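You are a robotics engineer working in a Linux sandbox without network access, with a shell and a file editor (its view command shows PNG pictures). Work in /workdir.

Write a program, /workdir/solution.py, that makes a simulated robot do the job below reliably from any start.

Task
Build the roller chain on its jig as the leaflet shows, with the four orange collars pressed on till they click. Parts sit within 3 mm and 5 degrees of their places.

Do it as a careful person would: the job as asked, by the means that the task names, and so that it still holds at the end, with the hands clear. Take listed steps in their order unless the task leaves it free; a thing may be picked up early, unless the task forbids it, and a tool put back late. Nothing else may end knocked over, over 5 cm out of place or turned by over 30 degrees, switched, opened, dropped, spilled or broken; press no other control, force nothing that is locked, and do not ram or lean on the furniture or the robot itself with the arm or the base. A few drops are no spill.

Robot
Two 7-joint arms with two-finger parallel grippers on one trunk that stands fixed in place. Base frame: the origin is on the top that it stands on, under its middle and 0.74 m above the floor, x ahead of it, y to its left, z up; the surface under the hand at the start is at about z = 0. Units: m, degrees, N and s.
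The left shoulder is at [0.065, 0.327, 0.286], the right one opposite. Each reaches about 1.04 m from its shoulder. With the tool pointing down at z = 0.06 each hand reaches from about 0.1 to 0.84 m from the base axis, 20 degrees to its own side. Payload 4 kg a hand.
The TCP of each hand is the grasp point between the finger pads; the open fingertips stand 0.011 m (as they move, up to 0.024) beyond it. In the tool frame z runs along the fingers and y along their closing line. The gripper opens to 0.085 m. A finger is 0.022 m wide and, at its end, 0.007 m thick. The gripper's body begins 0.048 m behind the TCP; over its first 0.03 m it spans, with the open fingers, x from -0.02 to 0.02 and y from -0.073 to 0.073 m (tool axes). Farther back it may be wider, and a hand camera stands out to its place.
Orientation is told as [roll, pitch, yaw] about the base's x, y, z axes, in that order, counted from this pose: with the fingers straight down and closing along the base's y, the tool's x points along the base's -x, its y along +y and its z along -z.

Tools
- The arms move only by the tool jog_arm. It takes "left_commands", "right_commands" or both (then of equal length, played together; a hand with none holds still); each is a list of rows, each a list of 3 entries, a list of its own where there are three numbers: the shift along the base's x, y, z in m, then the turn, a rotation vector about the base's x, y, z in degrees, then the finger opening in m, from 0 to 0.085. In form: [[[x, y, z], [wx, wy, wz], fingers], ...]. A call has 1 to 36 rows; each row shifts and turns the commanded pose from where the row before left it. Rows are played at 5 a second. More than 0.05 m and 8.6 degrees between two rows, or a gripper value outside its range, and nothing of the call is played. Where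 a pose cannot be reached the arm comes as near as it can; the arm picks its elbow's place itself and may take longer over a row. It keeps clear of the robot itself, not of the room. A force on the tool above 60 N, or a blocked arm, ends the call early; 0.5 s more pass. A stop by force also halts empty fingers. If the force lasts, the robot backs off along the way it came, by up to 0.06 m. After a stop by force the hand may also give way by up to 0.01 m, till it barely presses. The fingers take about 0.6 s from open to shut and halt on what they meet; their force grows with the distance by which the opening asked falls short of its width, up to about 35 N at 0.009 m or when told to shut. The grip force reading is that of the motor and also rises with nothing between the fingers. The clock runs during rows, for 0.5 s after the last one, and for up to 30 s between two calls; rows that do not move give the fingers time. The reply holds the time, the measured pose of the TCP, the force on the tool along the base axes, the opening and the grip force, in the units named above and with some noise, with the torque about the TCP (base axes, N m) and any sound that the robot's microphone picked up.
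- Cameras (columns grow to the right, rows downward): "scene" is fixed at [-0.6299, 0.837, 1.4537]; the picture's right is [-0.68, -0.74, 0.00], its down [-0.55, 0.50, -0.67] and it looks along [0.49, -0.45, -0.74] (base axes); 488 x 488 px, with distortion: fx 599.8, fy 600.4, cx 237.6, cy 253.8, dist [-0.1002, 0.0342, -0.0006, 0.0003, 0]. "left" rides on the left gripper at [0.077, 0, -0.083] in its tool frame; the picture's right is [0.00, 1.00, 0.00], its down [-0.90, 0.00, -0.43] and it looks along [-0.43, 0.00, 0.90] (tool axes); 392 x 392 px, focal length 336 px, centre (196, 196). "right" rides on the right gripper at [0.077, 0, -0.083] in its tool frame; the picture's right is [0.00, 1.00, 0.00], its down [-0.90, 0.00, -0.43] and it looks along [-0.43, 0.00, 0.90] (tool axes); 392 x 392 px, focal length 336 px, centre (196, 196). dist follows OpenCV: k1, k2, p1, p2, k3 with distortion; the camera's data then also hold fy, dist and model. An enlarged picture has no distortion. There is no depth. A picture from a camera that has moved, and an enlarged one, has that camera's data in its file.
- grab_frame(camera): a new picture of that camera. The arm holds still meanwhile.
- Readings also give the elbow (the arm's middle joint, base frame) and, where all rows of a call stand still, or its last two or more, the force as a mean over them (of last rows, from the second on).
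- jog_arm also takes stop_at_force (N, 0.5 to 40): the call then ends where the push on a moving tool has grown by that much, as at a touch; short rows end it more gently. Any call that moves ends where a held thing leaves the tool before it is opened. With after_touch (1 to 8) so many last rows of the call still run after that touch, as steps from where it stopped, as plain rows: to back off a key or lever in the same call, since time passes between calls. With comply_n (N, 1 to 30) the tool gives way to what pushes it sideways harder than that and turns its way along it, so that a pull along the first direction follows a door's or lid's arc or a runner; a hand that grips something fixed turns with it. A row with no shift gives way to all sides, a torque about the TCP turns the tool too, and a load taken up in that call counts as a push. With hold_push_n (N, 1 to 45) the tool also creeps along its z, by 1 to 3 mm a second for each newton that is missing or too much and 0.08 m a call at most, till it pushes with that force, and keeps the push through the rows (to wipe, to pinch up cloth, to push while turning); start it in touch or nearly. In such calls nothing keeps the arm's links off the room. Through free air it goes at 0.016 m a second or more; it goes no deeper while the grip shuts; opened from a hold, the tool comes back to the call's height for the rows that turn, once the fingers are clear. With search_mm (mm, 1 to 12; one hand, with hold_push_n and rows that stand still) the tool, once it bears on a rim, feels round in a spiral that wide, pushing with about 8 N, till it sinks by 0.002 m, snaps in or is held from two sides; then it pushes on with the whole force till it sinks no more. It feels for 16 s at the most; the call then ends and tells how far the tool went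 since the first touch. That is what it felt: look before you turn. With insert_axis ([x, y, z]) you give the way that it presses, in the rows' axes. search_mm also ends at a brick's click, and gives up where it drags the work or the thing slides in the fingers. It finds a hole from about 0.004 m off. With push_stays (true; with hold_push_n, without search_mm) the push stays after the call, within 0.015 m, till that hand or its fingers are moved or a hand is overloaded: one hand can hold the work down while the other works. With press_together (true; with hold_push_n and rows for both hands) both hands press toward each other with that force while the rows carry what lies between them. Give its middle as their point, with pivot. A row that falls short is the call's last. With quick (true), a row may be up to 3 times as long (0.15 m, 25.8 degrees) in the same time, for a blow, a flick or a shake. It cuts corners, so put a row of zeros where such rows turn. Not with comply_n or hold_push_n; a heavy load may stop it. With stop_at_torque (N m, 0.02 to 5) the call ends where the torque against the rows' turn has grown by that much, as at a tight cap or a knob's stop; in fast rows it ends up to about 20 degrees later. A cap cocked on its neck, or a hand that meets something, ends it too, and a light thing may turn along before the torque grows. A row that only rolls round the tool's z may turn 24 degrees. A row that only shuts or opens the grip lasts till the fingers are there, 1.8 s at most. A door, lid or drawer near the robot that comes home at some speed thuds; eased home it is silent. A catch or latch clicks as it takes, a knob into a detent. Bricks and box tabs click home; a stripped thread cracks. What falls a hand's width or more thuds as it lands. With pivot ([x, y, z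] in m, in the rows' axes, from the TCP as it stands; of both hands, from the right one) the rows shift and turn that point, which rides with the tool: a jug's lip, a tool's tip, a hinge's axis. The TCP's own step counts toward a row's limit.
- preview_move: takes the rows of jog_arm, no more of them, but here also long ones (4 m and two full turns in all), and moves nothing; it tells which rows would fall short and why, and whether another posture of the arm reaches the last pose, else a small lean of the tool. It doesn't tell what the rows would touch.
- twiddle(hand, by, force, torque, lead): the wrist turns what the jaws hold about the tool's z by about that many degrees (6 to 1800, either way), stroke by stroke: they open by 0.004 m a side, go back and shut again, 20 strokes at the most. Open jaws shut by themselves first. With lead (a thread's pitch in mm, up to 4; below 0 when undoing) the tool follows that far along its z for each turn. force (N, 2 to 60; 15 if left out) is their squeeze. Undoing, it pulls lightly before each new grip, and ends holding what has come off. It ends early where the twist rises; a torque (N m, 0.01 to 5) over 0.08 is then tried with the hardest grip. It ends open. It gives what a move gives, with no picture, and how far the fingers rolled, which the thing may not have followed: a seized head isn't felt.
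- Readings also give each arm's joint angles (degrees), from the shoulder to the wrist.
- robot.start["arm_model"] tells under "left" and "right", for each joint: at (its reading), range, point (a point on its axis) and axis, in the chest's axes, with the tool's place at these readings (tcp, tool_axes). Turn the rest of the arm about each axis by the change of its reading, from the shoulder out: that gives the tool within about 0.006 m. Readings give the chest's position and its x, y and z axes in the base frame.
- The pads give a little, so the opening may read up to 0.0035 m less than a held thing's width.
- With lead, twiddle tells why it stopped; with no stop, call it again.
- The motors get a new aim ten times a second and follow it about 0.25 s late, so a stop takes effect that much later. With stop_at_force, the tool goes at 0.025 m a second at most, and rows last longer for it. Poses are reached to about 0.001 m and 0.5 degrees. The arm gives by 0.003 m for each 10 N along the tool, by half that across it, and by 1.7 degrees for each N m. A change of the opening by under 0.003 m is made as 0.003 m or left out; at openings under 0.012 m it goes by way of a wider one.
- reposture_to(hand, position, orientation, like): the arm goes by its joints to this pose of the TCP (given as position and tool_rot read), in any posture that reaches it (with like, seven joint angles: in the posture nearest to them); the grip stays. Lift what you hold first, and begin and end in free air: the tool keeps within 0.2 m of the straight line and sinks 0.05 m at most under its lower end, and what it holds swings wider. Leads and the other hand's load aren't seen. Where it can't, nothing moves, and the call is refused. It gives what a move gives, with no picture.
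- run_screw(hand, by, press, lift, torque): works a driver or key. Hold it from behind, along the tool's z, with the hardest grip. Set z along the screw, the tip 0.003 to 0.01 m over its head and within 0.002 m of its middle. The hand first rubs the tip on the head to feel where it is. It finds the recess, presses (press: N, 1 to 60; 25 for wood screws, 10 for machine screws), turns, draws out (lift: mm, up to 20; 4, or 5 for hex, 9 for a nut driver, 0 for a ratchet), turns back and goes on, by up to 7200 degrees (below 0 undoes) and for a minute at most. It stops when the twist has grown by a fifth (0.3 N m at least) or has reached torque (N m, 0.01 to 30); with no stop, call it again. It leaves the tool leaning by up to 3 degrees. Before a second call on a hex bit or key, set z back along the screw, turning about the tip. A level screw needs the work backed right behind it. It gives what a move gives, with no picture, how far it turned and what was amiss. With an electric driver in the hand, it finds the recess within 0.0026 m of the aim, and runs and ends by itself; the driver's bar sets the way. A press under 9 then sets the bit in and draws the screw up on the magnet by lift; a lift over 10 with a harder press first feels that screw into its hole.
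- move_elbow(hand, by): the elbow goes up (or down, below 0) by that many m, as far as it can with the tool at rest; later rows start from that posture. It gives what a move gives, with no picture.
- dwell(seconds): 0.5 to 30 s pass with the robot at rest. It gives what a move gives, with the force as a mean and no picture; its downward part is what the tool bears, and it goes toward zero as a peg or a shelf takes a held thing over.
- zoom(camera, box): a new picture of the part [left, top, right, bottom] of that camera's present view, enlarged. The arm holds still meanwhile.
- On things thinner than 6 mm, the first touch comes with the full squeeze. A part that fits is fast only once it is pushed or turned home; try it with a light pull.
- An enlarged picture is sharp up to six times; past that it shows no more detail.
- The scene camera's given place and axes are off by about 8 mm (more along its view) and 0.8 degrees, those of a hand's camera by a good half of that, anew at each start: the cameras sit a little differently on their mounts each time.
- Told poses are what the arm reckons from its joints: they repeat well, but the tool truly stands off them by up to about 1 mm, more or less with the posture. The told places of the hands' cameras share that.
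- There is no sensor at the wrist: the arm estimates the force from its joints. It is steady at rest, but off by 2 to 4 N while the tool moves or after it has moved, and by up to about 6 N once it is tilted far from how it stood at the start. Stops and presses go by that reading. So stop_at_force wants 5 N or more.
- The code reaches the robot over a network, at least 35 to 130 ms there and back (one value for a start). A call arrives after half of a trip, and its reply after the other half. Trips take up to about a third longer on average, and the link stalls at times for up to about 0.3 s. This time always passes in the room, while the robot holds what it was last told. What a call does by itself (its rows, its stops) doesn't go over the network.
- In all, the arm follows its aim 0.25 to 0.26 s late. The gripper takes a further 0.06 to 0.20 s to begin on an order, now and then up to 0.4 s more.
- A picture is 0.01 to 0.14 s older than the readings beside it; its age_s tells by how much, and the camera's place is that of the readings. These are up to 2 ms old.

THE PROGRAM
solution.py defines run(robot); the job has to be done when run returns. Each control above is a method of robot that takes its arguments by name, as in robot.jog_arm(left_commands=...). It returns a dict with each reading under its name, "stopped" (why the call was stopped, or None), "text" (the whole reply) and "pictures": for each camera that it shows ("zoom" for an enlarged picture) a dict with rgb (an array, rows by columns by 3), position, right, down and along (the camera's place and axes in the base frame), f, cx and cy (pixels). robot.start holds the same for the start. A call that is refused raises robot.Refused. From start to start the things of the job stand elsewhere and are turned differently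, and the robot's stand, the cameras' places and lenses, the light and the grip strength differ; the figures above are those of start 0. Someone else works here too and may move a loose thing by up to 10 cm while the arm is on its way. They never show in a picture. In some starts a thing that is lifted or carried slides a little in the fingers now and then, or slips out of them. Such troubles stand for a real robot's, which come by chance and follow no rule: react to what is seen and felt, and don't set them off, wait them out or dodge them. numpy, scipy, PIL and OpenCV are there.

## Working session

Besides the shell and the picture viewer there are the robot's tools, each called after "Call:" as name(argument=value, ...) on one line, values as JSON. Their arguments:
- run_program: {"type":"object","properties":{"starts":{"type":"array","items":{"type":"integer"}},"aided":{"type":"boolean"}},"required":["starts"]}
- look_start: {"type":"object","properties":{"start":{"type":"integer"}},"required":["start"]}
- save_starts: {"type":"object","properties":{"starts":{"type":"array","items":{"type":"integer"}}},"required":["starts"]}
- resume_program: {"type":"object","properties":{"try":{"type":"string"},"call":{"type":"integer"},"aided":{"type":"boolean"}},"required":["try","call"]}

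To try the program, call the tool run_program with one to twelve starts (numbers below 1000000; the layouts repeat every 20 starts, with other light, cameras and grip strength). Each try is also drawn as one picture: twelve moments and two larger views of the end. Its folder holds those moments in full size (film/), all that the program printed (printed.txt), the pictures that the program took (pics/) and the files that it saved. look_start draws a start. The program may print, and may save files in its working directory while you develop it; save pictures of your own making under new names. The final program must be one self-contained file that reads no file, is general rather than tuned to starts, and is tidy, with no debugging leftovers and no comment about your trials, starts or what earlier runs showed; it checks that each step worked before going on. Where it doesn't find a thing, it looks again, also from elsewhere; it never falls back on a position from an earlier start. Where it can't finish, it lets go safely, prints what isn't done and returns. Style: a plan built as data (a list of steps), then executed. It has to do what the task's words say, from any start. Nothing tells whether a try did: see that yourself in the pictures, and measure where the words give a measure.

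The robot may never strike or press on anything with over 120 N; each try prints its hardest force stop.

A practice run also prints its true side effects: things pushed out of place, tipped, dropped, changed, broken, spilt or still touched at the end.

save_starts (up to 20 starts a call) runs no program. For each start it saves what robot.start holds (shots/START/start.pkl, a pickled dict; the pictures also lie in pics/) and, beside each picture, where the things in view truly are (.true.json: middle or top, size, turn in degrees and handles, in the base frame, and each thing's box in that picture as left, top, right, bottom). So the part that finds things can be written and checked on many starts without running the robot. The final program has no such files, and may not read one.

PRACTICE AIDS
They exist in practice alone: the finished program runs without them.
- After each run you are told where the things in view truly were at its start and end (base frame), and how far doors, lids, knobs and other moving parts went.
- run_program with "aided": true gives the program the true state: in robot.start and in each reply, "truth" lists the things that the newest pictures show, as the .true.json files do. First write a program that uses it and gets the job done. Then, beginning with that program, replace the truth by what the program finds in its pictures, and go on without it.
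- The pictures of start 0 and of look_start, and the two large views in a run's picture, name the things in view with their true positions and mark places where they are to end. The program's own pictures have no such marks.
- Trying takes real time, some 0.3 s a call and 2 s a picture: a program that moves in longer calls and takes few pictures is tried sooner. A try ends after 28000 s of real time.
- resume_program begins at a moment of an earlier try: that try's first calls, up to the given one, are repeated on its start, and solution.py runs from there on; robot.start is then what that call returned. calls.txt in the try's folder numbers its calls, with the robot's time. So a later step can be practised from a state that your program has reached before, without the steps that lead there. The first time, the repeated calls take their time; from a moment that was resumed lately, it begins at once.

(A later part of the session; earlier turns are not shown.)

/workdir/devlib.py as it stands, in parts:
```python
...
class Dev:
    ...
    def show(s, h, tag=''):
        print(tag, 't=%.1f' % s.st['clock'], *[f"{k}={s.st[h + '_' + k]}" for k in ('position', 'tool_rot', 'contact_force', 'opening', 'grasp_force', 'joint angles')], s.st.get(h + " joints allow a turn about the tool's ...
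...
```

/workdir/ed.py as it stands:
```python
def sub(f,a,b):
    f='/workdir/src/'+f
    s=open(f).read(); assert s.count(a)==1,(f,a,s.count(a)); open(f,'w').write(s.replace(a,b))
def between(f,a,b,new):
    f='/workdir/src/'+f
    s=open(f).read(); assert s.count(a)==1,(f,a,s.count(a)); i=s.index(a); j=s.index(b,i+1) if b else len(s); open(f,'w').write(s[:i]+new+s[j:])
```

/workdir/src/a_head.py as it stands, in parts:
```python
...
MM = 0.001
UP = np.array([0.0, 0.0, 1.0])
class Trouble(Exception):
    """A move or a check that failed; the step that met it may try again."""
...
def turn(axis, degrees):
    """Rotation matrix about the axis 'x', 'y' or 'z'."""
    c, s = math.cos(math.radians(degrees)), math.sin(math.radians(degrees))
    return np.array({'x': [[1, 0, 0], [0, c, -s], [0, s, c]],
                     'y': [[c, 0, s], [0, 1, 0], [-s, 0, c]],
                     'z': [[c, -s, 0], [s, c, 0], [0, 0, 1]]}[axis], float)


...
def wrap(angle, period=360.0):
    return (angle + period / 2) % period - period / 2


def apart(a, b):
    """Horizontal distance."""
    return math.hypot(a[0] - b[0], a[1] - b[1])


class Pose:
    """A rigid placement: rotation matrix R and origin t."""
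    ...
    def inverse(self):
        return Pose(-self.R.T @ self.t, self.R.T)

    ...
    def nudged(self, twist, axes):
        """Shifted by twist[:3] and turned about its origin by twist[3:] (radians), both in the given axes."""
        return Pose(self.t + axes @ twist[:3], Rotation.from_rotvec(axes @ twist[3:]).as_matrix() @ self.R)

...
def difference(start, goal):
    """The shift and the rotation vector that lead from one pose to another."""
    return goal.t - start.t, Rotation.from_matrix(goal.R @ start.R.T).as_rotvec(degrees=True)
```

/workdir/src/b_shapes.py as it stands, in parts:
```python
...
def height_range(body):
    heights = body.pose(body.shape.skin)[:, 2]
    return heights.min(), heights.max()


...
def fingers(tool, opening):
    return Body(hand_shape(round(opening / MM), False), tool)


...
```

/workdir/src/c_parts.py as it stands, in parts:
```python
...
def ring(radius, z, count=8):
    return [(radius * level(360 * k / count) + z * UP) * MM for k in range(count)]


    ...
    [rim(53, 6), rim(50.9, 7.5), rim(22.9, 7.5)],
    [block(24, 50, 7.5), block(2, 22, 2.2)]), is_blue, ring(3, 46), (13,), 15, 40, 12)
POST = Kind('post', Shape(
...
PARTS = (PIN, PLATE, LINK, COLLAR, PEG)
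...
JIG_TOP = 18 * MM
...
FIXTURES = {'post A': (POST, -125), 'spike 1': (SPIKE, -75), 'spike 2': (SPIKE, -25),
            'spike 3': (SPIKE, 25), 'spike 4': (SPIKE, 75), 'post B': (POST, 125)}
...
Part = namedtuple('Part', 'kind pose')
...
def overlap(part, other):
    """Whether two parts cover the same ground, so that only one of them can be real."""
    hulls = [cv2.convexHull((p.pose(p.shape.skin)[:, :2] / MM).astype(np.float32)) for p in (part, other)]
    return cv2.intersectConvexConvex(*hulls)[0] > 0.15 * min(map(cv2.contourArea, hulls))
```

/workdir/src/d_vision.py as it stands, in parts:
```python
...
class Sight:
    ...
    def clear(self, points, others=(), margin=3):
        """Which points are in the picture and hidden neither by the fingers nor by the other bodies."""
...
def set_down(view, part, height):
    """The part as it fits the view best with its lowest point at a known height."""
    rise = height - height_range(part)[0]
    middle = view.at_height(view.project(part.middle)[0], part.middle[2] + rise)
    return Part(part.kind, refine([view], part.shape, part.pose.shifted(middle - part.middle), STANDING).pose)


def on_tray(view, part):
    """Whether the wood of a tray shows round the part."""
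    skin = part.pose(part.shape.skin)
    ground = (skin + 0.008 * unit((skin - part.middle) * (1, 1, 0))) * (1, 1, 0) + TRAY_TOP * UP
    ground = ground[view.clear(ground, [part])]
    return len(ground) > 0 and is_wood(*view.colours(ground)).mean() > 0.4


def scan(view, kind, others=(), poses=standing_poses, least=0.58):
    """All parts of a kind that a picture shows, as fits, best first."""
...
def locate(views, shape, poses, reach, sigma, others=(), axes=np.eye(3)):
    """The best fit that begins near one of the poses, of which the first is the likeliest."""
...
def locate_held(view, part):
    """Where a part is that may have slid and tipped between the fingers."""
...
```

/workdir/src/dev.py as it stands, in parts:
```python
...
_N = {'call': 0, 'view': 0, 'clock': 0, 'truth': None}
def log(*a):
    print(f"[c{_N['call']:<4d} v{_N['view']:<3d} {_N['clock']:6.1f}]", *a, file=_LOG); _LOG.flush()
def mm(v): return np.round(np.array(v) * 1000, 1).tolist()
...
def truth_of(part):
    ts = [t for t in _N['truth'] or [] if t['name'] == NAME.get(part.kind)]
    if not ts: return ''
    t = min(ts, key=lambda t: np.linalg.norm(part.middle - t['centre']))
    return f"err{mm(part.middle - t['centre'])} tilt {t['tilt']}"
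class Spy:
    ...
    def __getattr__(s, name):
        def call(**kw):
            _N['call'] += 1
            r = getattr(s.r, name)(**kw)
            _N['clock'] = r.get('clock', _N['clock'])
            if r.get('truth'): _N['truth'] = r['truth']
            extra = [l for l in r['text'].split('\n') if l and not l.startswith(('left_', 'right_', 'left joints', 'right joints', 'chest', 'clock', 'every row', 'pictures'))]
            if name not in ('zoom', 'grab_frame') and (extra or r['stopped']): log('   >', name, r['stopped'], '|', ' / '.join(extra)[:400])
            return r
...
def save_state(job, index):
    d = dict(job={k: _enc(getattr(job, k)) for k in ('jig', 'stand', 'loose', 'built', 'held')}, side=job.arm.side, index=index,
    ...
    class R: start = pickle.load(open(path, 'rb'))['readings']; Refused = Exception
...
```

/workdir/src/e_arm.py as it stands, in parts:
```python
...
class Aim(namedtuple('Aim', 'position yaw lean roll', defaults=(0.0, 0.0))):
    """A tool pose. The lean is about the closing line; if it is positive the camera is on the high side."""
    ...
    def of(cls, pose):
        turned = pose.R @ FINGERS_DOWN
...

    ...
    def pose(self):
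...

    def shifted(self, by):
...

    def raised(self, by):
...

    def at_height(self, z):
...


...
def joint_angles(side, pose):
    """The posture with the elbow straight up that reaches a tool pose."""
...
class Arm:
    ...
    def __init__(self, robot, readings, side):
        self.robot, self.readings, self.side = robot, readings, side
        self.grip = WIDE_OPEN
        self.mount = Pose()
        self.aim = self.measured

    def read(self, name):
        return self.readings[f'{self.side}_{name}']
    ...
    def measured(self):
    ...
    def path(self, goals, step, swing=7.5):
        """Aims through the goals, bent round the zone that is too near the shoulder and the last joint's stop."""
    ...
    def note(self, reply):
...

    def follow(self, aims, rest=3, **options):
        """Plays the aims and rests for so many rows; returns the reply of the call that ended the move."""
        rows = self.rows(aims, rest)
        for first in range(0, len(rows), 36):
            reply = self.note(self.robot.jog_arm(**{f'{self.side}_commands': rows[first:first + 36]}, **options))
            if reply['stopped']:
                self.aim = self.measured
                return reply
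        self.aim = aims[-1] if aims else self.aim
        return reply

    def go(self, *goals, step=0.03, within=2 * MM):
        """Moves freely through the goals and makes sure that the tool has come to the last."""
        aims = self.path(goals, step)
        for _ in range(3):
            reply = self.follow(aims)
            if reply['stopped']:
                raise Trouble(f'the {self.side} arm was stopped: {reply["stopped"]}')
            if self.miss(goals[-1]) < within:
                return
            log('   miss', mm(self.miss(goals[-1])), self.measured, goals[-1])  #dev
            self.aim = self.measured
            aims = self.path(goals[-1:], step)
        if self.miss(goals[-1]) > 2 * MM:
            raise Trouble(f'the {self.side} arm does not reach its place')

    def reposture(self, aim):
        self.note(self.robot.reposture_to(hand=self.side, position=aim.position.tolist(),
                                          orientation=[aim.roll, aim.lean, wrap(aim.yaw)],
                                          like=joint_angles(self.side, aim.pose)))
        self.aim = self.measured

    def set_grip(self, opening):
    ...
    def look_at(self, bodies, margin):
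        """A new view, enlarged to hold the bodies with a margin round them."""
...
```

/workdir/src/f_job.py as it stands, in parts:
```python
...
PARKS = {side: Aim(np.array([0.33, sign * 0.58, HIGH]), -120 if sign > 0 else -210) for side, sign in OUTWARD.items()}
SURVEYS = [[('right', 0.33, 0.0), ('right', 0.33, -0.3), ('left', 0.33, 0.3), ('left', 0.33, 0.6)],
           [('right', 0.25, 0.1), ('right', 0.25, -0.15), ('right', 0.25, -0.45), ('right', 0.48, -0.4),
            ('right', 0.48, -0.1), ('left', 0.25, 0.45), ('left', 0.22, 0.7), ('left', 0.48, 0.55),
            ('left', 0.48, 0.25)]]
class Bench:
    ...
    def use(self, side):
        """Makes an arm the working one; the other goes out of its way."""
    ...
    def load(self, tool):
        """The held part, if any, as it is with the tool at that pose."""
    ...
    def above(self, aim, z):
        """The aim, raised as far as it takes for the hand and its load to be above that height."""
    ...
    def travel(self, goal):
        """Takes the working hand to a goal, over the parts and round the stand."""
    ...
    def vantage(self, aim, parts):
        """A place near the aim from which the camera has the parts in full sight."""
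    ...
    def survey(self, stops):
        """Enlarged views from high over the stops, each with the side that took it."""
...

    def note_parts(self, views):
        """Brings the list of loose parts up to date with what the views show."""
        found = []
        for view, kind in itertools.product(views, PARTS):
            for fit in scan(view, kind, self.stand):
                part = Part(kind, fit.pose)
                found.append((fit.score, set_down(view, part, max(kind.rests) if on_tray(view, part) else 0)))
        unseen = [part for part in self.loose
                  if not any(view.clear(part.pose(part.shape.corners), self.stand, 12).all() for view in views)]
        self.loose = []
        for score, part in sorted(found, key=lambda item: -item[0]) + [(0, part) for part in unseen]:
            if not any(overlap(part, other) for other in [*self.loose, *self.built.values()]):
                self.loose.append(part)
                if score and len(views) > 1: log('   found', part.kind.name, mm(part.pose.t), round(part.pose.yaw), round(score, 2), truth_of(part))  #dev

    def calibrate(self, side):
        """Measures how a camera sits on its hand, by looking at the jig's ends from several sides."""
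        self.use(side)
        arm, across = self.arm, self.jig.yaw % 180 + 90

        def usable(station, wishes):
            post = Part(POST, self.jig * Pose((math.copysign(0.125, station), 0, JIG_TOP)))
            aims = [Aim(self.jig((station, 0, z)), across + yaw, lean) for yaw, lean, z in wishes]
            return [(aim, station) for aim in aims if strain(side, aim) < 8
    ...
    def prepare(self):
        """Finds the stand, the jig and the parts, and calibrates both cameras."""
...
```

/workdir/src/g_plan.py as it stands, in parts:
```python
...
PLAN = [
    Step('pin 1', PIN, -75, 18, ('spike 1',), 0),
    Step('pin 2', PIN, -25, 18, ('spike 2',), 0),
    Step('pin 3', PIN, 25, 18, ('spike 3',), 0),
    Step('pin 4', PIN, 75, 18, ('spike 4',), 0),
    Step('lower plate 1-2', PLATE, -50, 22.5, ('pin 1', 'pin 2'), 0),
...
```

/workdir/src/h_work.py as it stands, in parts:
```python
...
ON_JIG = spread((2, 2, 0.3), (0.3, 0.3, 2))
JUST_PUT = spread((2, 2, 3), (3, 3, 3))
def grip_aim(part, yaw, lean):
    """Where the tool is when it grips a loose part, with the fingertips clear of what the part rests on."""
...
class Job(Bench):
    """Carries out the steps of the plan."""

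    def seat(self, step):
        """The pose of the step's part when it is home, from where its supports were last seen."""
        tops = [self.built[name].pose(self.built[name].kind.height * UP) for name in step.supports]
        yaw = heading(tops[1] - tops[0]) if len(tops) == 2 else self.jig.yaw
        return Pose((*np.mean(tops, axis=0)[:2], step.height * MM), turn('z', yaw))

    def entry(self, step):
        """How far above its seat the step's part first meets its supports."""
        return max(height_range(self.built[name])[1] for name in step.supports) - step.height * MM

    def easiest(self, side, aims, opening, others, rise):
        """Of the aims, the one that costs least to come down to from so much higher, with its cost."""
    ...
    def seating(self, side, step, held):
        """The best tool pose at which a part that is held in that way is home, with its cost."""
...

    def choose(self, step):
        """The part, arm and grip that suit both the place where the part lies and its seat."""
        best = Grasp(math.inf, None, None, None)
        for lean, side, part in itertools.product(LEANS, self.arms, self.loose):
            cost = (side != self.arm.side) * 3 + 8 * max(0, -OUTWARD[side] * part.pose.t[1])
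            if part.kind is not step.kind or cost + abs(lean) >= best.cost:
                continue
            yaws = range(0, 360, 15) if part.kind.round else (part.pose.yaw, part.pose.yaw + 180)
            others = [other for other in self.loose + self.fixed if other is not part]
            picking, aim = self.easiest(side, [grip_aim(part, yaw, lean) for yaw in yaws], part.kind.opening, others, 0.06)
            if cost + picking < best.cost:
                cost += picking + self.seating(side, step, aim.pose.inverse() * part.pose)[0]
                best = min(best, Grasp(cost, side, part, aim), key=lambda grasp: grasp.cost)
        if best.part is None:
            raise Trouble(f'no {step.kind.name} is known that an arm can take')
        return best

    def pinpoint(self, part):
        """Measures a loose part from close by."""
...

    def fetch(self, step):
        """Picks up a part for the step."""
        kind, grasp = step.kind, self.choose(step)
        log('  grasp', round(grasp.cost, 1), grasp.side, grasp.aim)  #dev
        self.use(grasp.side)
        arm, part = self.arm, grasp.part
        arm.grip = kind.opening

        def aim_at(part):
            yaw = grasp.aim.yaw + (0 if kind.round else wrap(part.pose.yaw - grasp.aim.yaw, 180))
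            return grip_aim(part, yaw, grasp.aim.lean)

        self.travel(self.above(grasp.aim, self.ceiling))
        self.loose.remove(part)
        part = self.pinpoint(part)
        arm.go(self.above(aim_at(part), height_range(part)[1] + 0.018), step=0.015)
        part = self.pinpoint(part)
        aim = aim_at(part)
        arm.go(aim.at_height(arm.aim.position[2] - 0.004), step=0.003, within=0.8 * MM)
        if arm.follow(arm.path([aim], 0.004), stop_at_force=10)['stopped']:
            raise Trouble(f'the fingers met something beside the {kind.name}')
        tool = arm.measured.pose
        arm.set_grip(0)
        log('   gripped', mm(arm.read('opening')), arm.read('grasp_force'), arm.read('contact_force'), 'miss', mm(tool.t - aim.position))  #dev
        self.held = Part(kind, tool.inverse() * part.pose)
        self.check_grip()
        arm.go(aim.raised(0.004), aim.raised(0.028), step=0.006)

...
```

View /workdir/runs/017_start20/film.png

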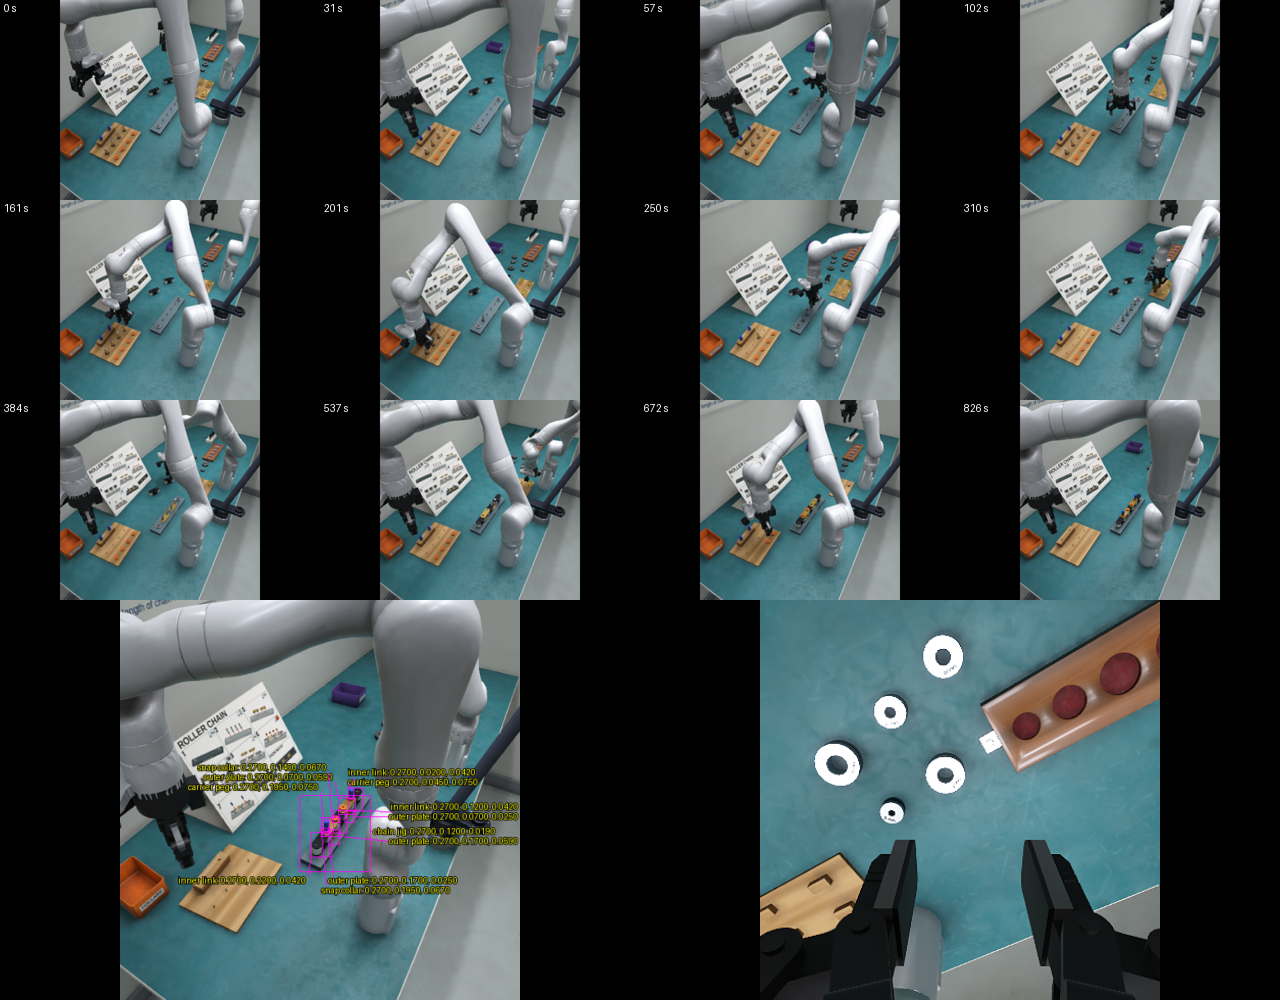

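```bash
cd /workdir; for r in 017_start11 017_start20; do stat -c '%y %n' runs/$r/v000.pkl runs/$r/v033.pkl runs/$r/v034.pkl runs/$r/v100.pkl runs/$r/v135.pkl runs/$r/film.png; done; cat runs/017_start20/printed.txt | head; grep -E '>|grasp|held.*moved' runs/017_start20/log.txt | grep -vE 'miss|seating' | cut -c1-200; grep -E 'snap' runs/017_start11/log.txt | head -1; du -sh runs
```

```text
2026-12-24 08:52:44.657600246 +0000 runs/017_start11/v000.pkl
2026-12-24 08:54:51.762610156 +0000 runs/017_start11/v033.pkl
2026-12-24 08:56:22.486801406 +0000 runs/017_start11/v034.pkl
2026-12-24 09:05:59.862783512 +0000 runs/017_start11/v100.pkl
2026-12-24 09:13:44.173686818 +0000 runs/017_start11/v135.pkl
1970-01-01 00:00:00.000000000 +0000 runs/017_start11/film.png
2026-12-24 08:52:44.853277367 +0000 runs/017_start20/v000.pkl
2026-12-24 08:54:44.484530121 +0000 runs/017_start20/v033.pkl
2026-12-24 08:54:50.370695482 +0000 runs/017_start20/v034.pkl
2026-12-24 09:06:06.488490915 +0000 runs/017_start20/v100.pkl
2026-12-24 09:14:02.497661396 +0000 runs/017_start20/v135.pkl
1970-01-01 00:00:00.000000000 +0000 runs/017_start20/film.png
[c67   v35   126.7]   grasp 6.2 left <[416.5, 353.5, 53.8] y-90.0 l3.0 r0.0>
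[c79   v38   177.2]    held 0.88 159 moved [0.4, 0.8, -0.2] [-0.   0.2  0. ] err[0.1, 0.0, -0.2] tilt 0
[c82   v40   179.9]    held 0.86 164 moved [0.1, 0.0, -0.1] [-0.1 -0.  -0. ] err[0.2, -0.2, 0.2] tilt 0
[c89   v41   192.2]   grasp 2.4 left <[403.3, 509.2, 53.6] y-90.0 l0.0 r0.0>
[c100  v44   212.1]    held 0.87 156 moved [0.0, -0.2, 0.4] [-0.3  0.1 -0. ] err[0.4, 0.4, -0.2] tilt 1
[c103  v46   214.7]    held 0.83 155 moved [0.2, -0.0, -0.2] [-0.  -0.1 -0. ] err[-0.0, -0.0, -0.4] tilt 1
[c110  v47   227.3]   grasp 0.6 left <[407.6, 457.4, 53.5] y-105.0 l0.0 r0.0>
[c120  v50   245.8]    held 0.84 166 moved [-0.2, 0.4, 0.2] [-0.1  0.3  0. ] err[-0.0, 0.0, -0.5] tilt 0
[c123  v52   248.5]    held 0.83 169 moved [-0.1, 0.0, 0.1] [-0.   0.1 -0. ] err[-0.2, -0.2, -0.4] tilt 0
[c130  v53   260.7]   grasp 0.4 left <[412.1, 405.6, 53.6] y-135.0 l0.0 r0.0>
[c140  v56   279.3]    held 0.86 164 moved [-0.1, 0.5, -0.0] [-0.1  0.5  0. ] err[-0.0, 0.6, -0.4] tilt 0
[c143  v58   282.0]    held 0.86 164 moved [-0.0, -0.0, 0.0] [-0.1  0.   0. ] err[-0.5, 0.4, -0.5] tilt 0
[c150  v59   294.2]   grasp 14.2 left <[212.6, -154.1, 40.0] y90.5 l0.0 r0.0>
[c160  v62   313.9]    held 0.82 125 moved [0.1, -0.1, -0.2] [ 0.2 -0.  -0.1] err[0.1, 0.2, -0.9] tilt 0
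[c163  v64   316.9]    held 0.82 125 moved [0.1, -0.0, -0.0] [-0.  0.  0.] err[-0.1, 0.2, -0.1] tilt 0
[c169  v65   329.6]   grasp 23.8 right <[152.2, -150.9, 39.6] y-88.9 l-12.0 r0.0>
[c182  v68   356.9]    held 0.92 125 moved [-0.6, 0.3, -0.6] [-0.5 -0.2 -0.1] err[0.4, -0.1, -0.8] tilt 1
[c185  v70   359.8]    held 0.93 130 moved [-0.1, -0.0, 0.1] [-0.1 -0.1  0.1] err[0.4, -0.9, -1.0] tilt 1
[c193  v71   375.0]   grasp 2.1 right <[417.8, -161.6, 25.3] y-127.5 l0.0 r0.0>
[c204  v74   395.4]    held 0.84 205 moved [-0.3, -0.2, -0.2] [-0.1 -0.1 -0.1] err[0.3, 0.2, -0.9] tilt 0
[c207  v76   398.3]    held 0.82 204 moved [0.0, 0.0, -0.1] [-0.1  0.2 -0.1] err[0.4, -0.3, -0.4] tilt 0
[c214  v77   412.3]   grasp 0.8 right <[444.5, -1.7, 25.1] y-116.5 l0.0 r0.0>
[c224  v80   429.3]    held 0.82 211 moved [0.1, 0.2, 0.5] [-0.2 -0.1 -0.1] err[-0.1, 0.0, -0.3] tilt 1
[c227  v82   432.3]    held 0.81 211 moved [-0.0, 0.0, 0.1] [-0.1 -0.2 -0. ] err[0.5, -0.3, -0.2] tilt 1
[c233  v83   444.7]   grasp 8.7 left <[309.1, -247.2, 25.4] y92.3 l0.0 r0.0>
[c245  v86   471.9]    held 0.78 210 moved [-0.4, -0.2, 0.1] [0.6 0.1 0. ] err[0.4, 0.0, -0.4] tilt 0
[c248  v88   474.9]    held 0.76 210 moved [-0.0, 0.0, 0.1] [ 0.  -0.1 -0. ] err[-0.2, 0.9, -0.9] tilt 0
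[c255  v89   488.8]   grasp 45.4 right <[213.6, -257.8, 38.1] y-89.2 l-27.0 r0.0>
[c268  v92   518.1]    held 0.92 129 moved [-0.2, -0.0, 0.3] [ 0.1  0.  -0.2] err[-0.6, -0.4, -0.6] tilt 1
[c271  v94   520.8]    held 0.9 129 moved [0.1, 0.0, -0.1] [ 0.  0. -0.] err[-0.6, 0.1, -0.2] tilt 1
[c278  v95   532.6]   grasp 47.3 right <[153.4, -256.0, 36.8] y-89.2 l-36.0 r0.0>
[c289  v98   552.2]    held 0.88 123 moved [-0.9, -0.3, 0.8] [ 0.7 -0.1 -0.3] err[0.1, -0.6, -0.1] tilt 1
[c292  v100  554.8]    held 0.89 123 moved [0.2, 0.0, -0.3] [ 0.1  0.1 -0.1] err[-0.2, -0.3, -0.9] tilt 0
[c300  v101  567.8]   grasp 8.7 left <[348.4, 504.7, 35.6] y-120.0 l0.0 r0.0>
[c313  v104  597.8]    held 0.86 145 moved [-0.1, -0.1, -0.1] [-0.2  0.3  0. ] err[-0.1, -0.6, -0.7] tilt 0
[c316  v106  600.3]    held 0.87 145 moved [-0.1, 0.0, 0.1] [-0.1 -0.1 -0. ] err[-0.1, -0.3, -0.8] tilt 0
[c320  v106  611.5]    > jog_arm None | heard: snap
[c325  v107  619.0]   grasp 6.4 left <[353.0, 452.8, 35.3] y-120.0 l0.0 r0.0>
[c335  v110  643.9]    held 0.84 146 moved [-0.6, 0.1, 0.6] [-0.2 -0.2 -0. ] err[0.4, -0.6, -0.5] tilt 0
[c338  v112  646.2]    held 0.84 146 moved [-0.1, 0.0, 0.1] [-0.1 -0.2  0. ] err[0.4, -0.8, -1.2] tilt 0
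[c342  v112  657.0]    > jog_arm stopped in row 28 (left hand): the force on the tool changed by as much as was asked; the commanded pose now lies on the row's line, as far along as the tool got | hea
[c346  v113  662.1]   grasp 7.3 left <[357.4, 401.0, 35.5] y-120.0 l0.0 r0.0>
[c356  v116  686.3]    held 0.82 147 moved [-0.5, 0.2, 1.0] [ 0.2 -0.2 -0. ] err[-0.7, -50.5, 25.0] tilt 0
[c359  v118  688.5]    held 0.83 147 moved [0.0, 0.0, -0.0] [-0.  -0.1  0. ] err[-0.1, -50.5, 10.6] tilt 0
[c362  v118  698.4]    > jog_arm None | heard: snap
[c367  v119  705.5]   grasp 7.6 left <[362.0, 349.3, 35.3] y-120.0 l0.0 r0.0>
[c377  v122  726.5]    held 0.84 145 moved [-0.4, -0.0, 1.2] [-1.3 -0.2 -0. ] err[-0.8, -101.0, 25.3] tilt 0
[c380  v124  728.7]    held 0.85 145 moved [0.1, 0.0, -0.1] [-0.6 -0.1 -0. ] err[0.3, -99.7, 11.0] tilt 0
[c383  v124  738.4]    > jog_arm None | heard: snap
[c388  v125  745.5]   grasp 0.7 left <[467.0, 471.7, 64.3] y-120.0 l0.0 r0.0>
[c399  v128  766.4]    held 0.67 107 moved [-1.6, 0.1, 1.1] [0.6 1.3 0. ] err[-0.7, -1.8, -2.1] tilt 0
[c402  v130  770.0]    held 0.68 101 moved [1.4, -0.2, -1.7] [-0.3 -1.3  0. ] err[-0.4, -0.6, -0.6] tilt 1
[c409  v131  784.6]   grasp 0.9 left <[472.8, 401.7, 64.2] y-120.0 l0.0 r0.0>
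[c419  v134  804.5]    held 0.72 100 moved [-0.4, 0.4, 0.5] [0.1 0.1 0. ] err[-0.0, -0.2, -1.0] tilt 0
[c422  v136  807.2]    held 0.69 106 moved [-1.0, 0.2, 1.2] [0.3 0.8 0. ] err[-0.4, -0.9, -1.5] tilt 0
[c309  v105  593.6]    > jog_arm stopped in row 26 (right hand): the force on the tool changed by as much as was asked; the commanded pose now lies on the row's line, as far along as the tool got | heard: snap / stopped in row 26 (right hand): the force on the tool changed by as much as was asked; the commanded pose now lies on the row's line, as far along as the tool got
449M	runs
```

```bash
cd /workdir; python3 - <<'E'
from ed import *
# ---- arm: track the commanded pose with a slow correction
sub('e_arm.py','''        self.aim = self.measured

    def read''','''        self.aim, self.trust = self.measured, 1

    def read''')
between('e_arm.py','    def follow','    def reposture','''    def follow(self, aims, rest=3, **options):
        """Plays the aims and rests for so many rows; returns the reply of the call that ended the move."""
        rows = self.rows(aims, rest)
        for first in range(0, len(rows), 36):
            reply = self.note(self.robot.jog_arm(**{f'{self.side}_commands': rows[first:first + 36]}, **options))
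            if reply['stopped']:
                self.aim, self.trust = self.measured, 1
                return reply
        self.aim = aims[-1] if aims else self.aim
        return reply

    def go(self, *goals, step=0.03, within=2.5 * MM):
        """Moves freely through the goals and makes sure that the tool has come to the last.

        Rows add up on the robot's own commanded pose, which is not told; each arrival refines what it is taken to be.
        """
        for _ in range(3):
            reply = self.follow(self.path(goals, step))
            if reply['stopped']:
                raise Trouble(f'the {self.side} arm was stopped: {reply["stopped"]}')
            goals, miss = goals[-1:], self.miss(goals[-1])
            self.trust = min(self.trust + 1, 5) if miss < 2 * MM else 1
            twist = np.concatenate(difference(self.aim.pose, self.measured.pose)) * np.repeat((1, math.radians(1)), 3)
            self.aim = Aim.of(self.aim.pose.nudged(twist / self.trust, np.eye(3)))
            if miss < within:
                return
            log('   miss', mm(miss), self.measured, goals[-1])  #dev
        raise Trouble(f'the {self.side} arm does not reach its place')

''')
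sub('e_arm.py','''like=joint_angles(self.side, aim.pose)))
        self.aim = self.measured''','''like=joint_angles(self.side, aim.pose)))
        self.aim, self.trust = self.measured, 1''')
s=open('src/g_plan.py').read().replace('57.6','57.3').replace('61.6','62.4').replace('47.6','48.3'); open('src/g_plan.py','w').write(s)
sub('c_parts.py','is_blue, ring(3, 46), (13,)','is_blue, ring(3, 46), (13,)')
between('f_job.py','    def note_parts','    def calibrate','''    def note_parts(self, views, kinds=PARTS):
        """Brings the list of loose parts up to date with what the views show."""
        found = []
        for view, kind in itertools.product(views, kinds):
            for fit in scan(view, kind, self.stand):
                part = Part(kind, fit.pose)
                found.append((fit.score, set_down(view, part, max(kind.rests) if on_tray(view, part) else 0)))
        unseen = [part for part in self.loose if part.kind not in kinds
                  or not any(view.clear(part.pose(part.shape.corners), self.stand, 12).all() for view in views)]
        self.loose = []
        for score, part in sorted(found, key=lambda item: -item[0]) + [(0, part) for part in unseen]:
            if not any(overlap(part, other) for other in [*self.loose, *self.built.values()]):
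                self.loose.append(part)
                if score and len(views) > 1: log('   found', part.kind.name, mm(part.pose.t), round(part.pose.yaw), round(score, 2), truth_of(part))  #dev

''')
between('h_work.py','    def fetch',None,'''    def lacking(self, kind):
        """How many more parts of a kind the plan needs than are known."""
        needed = sum(step.kind is kind and step.name not in self.built for step in PLAN)
        return needed - sum(part.kind is kind for part in self.loose)

    def search(self, kind):
        """Looks for missing parts: first from over the hand's place, then over the whole bench."""
        here = [(self.arm.side, *self.arm.aim.position[:2])]
        for stop in here + sorted(itertools.chain(*SURVEYS), key=lambda stop: apart(stop[1:], here[0][1:])):
            if self.lacking(kind) <= 0:
                return
            log('  search', kind.name, stop)  #dev
            self.note_parts([view for _, view in self.survey([stop])], [kind])
            if stop is not here[0]: break  #dev

    def fetch(self, step):
        """Picks up a part for the step."""
        self.search(step.kind)
        kind, grasp = step.kind, self.choose(step)
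        log('  grasp', round(grasp.cost, 1), grasp.side, grasp.aim)  #dev
        self.use(grasp.side)
        self.tried.append(grasp)
        arm, part = self.arm, grasp.part
        arm.grip = kind.opening

        def aim_at(part):
            yaw = grasp.aim.yaw + (0 if kind.round else wrap(part.pose.yaw - grasp.aim.yaw, 180))
            return grip_aim(part, yaw, grasp.aim.lean)

        self.travel(self.above(grasp.aim, self.ceiling))
        self.loose.remove(part)
        part = self.pinpoint(part)
        arm.go(self.above(aim_at(part), height_range(part)[1] + 0.018), step=0.015)
        part = self.pinpoint(part)
        aim = aim_at(part)
        if arm.follow(arm.path([aim.at_height(arm.aim.position[2] - 0.006), aim], 0.004), stop_at_force=10)['stopped']:
            raise Trouble(f'the fingers met something beside the {kind.name}')
        if arm.miss(aim) > 3 * MM:
            raise Trouble(f'the {arm.side} arm does not reach the {kind.name}')
        tool = arm.measured.pose
        arm.set_grip(0)
        log('   gripped', mm(arm.read('opening')), arm.read('grasp_force'), arm.read('contact_force'), 'miss', mm(tool.t - aim.position))  #dev
        self.held = Part(kind, tool.inverse() * part.pose)
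        self.check_grip()
        arm.go(aim.raised(0.004), aim.raised(0.028), step=0.006)

    def holds(self):
        return self.held is not None and -4.5 * MM < self.arm.read('opening') - self.held.kind.width < 2 * MM

    def check_grip(self):
        if not self.holds():
            raise Trouble(f'the fingers do not hold the {self.held.kind.name}')

    def measure_held(self):
        """Measures how the held part sits in the fingers."""
        self.check_grip()
        kind = self.held.kind
        for margin in (0.01, 0.035):
            view = self.arm.look_at(self.load(self.arm.measured.pose), margin)
            fit = locate_held(view, *self.load(view.tool))
            point = Pose(self.held.pose(kind.grip_height * UP))  #dev
            new = view.tool.inverse() * fit.pose  #dev
            log('   held', round(fit.score, 2), fit.count, 'moved', mm(new(kind.grip_height * UP) - point.t), Rotation.from_matrix(new.R @ self.held.pose.R.T).as_rotvec(degrees=True).round(1), truth_of(Part(kind, fit.pose)))  #dev
            if fit.score > 0.5:
                self.held = Part(kind, view.tool.inverse() * fit.pose)
                return
        raise Trouble(f'the {kind.name} does not show in the fingers')

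    def measure_supports(self, step):
        """Measures what the step's part goes onto."""
        view = self.arm.look_at([self.built[name] for name in step.supports], 0.005)
        for name in step.supports:
            part = self.built[name]
            others = [other for other in self.built.values() if other is not part] + self.load(view.tool)
            fit = locate([view], part.shape, [part.pose], 0.003, ON_JIG, others)
            log('   support', name, round(fit.score, 2), fit.count, mm(self.jig.inverse()(fit.pose(part.kind.height * UP))), round(fit.pose.tilt, 1))  #dev
            if fit.score > 0.4:
                self.built[name] = Part(part.kind, fit.pose)
            elif name not in FIXTURES:
                raise Trouble(f'{name} does not show in its place')

    def insert(self, step):
        """Brings the held part home."""
        arm, entry = self.arm, self.entry(step)
        cost, aim = self.seating(arm.side, step, self.held.pose)
        if aim is None:
            raise Trouble(f'the {arm.side} arm cannot bring the {step.kind.name} home as it is held')
        log('  seating', round(cost, 1), aim)  #dev
        spin = (self.seat(step).inverse() * aim.pose * self.held.pose).yaw

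        def home():
            return Aim.of(self.seat(step) * Pose(R=turn('z', spin)) * self.held.pose.inverse())

        self.travel(self.vantage(aim, [self.built[name] for name in step.supports]))
        self.measure_held()
        self.measure_supports(step)
        arm.go(self.above(home(), self.ceiling), home().raised(entry + 0.009), step=0.012)
        self.measure_held()
        aim = home()
        arm.go(aim.raised(entry + 0.004), step=0.003)
        least = max(0.3 * MM, JIG_TOP + MM - height_range(fingers(aim.pose, step.kind.width))[0])
        heights = [*np.arange(entry + 0.003, entry - 0.004, -0.001), *np.arange(entry - 0.005, 0.004, -0.003)]
        heights = [z for z in heights if z > least + 0.002] + [least + 0.002, least + 0.001, least]
        if step.push:
            heights = np.arange(entry + 0.003, -0.016, -0.001)
        log('   start', mm(arm.measured.position - aim.position), arm.read('contact_force'))  #dev
        reply = arm.follow([aim.raised(z) for z in heights], stop_at_force=step.push or 9)
        left = arm.measured.position[2] - aim.position[2]
        log('   end', mm(arm.measured.position - aim.position), arm.read('contact_force'), arm.read('moment'), mm(arm.read('opening')))  #dev
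        if step.push and not reply['stopped']:
            arm.follow(arm.path([aim.raised(left)], 0.005))
        if 'snap' not in reply['text'] if step.push else left > min(6 * MM, entry - 3 * MM):
            raise Trouble(f'the {step.kind.name} did not go home')

    def let_go(self):
        arm, kind = self.arm, self.held.kind
        arm.set_grip(kind.width + 0.012)
        self.held = None
        arm.go(arm.aim.raised(0.02), step=0.006, within=0.004)

    def inspect(self, step):
        """Makes sure that the step's part is in its seat."""
        seat = self.seat(step)
        part = Part(step.kind, seat)
        self.travel(self.vantage(self.arm.aim, [part]))
        view = self.arm.look_at([part], 0.006)
        fit = locate([view], part.shape, [seat.shifted(z * MM * UP) for z in (0, 3, 6)], 0.004, JUST_PUT, self.built.values())
        off = fit.pose(part.shape.middle) - part.middle
        log('   inspect', round(fit.score, 2), fit.count, mm(off), round(fit.pose.tilt, 1), round(wrap(fit.pose.yaw - seat.yaw), 1), truth_of(part))  #dev
        if fit.score < 0.4 or np.linalg.norm(off) > 2.5 * MM or fit.pose.tilt > 4:
            raise Trouble(f'{step.name} is not in its seat')
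        self.built[step.name] = part

    def back_off(self):
        """Takes the hand straight up after a trouble; fingers that hold nothing are opened first."""
        arm = self.arm
        arm.follow([], rest=2)
        if self.held and not self.holds():
            arm.set_grip(max(self.held.kind.opening, arm.read('opening') + 0.006))
            self.held = None
        arm.follow(arm.path([self.above(arm.aim, self.ceiling)], 0.006))

    def carry_out(self, step):
        """Does a step, with a new try after each trouble."""
        log('STEP', step.name, round(time.process_time()))  #dev
        self.tried = []
        for _ in range(TRIES):
            try:
                if not self.held:
                    self.fetch(step)
                self.insert(step)
                self.let_go()
                return self.inspect(step)
            except Trouble as trouble:
                print(f'{step.name}: {trouble}')
                log('  RETRY', trouble)  #dev
                self.back_off()
        raise Trouble(f'{step.name} could not be put in place')
''')
sub('h_work.py',"LEANS = ","TRIES = 4\nLEANS = ")
sub('h_work.py','''            picking, aim = self.easiest(side, [grip_aim(part, yaw, lean) for yaw in yaws], part.kind.opening, others, 0.06)
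''','''            aims = [aim for aim in (grip_aim(part, yaw, lean) for yaw in yaws) if not self.has_failed(side, aim)]
            picking, aim = self.easiest(side, aims, part.kind.opening, others, 0.06)
''')
sub('h_work.py','''    def choose(self''','''    def has_failed(self, side, aim):
        """Whether much the same grip was tried in vain in this step."""
        return any(grasp.side == side and apart(grasp.aim.position, aim.position) < 0.006
                   and abs(wrap(grasp.aim.yaw - aim.yaw)) < 20 and abs(grasp.aim.lean - aim.lean) < 5
                   for grasp in self.tried)

    def choose(self''')
sub('h_work.py','''    """Carries out the steps of the plan."""
''','''    """Carries out the steps of the plan."""

    def __init__(self, robot):
        super().__init__(robot)
        self.tried = []
''')
sub('dev.py',"_N['call'] += 1\n","_N['call'] += 1; _N['kw'] = kw\n")
sub('dev.py',"log('   >', name, r['stopped'], '|', ' / '.join(extra)[:400])","log('   >', name, str(r['stopped'])[:120], '|', ' / '.join(l for l in extra if not l.startswith('stopped in'))[:400], mm(r['left_position' if 'left_commands' in kw else 'right_position']))")
E
cat > body.py <<'E'
def run(robot):
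    import resource
    robot = Spy(robot)
    job = Job(robot)
    try:
        job.prepare()
        for index, step in enumerate(PLAN):
            save_state(job, index)
            job.carry_out(step)
        job.travel(PARKS[job.arm.side])
        log('DONE')
    except Trouble as t:
        log('TROUBLE', t); print('TROUBLE', t)
    log('rss', resource.getrusage(resource.RUSAGE_SELF).ru_maxrss // 1024, 'cpu', time.process_time())
E
./mk.sh; rm -rf runs/00[2-9]_* runs/01[0-2]_*; df -h /workdir | tail -1; free -m
(for i in $(seq 1 200); do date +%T; free -m | sed -n 2p; uptime; sleep 30; done > tmp/mem.txt 2>&1 &) 
```

```text
built
/dev/vda        252G  1.7G   80G   3% /
               total        used        free      shared  buff/cache   available
Mem:            3984         225        3852          13          60        3759
Swap:              0           0           0
```

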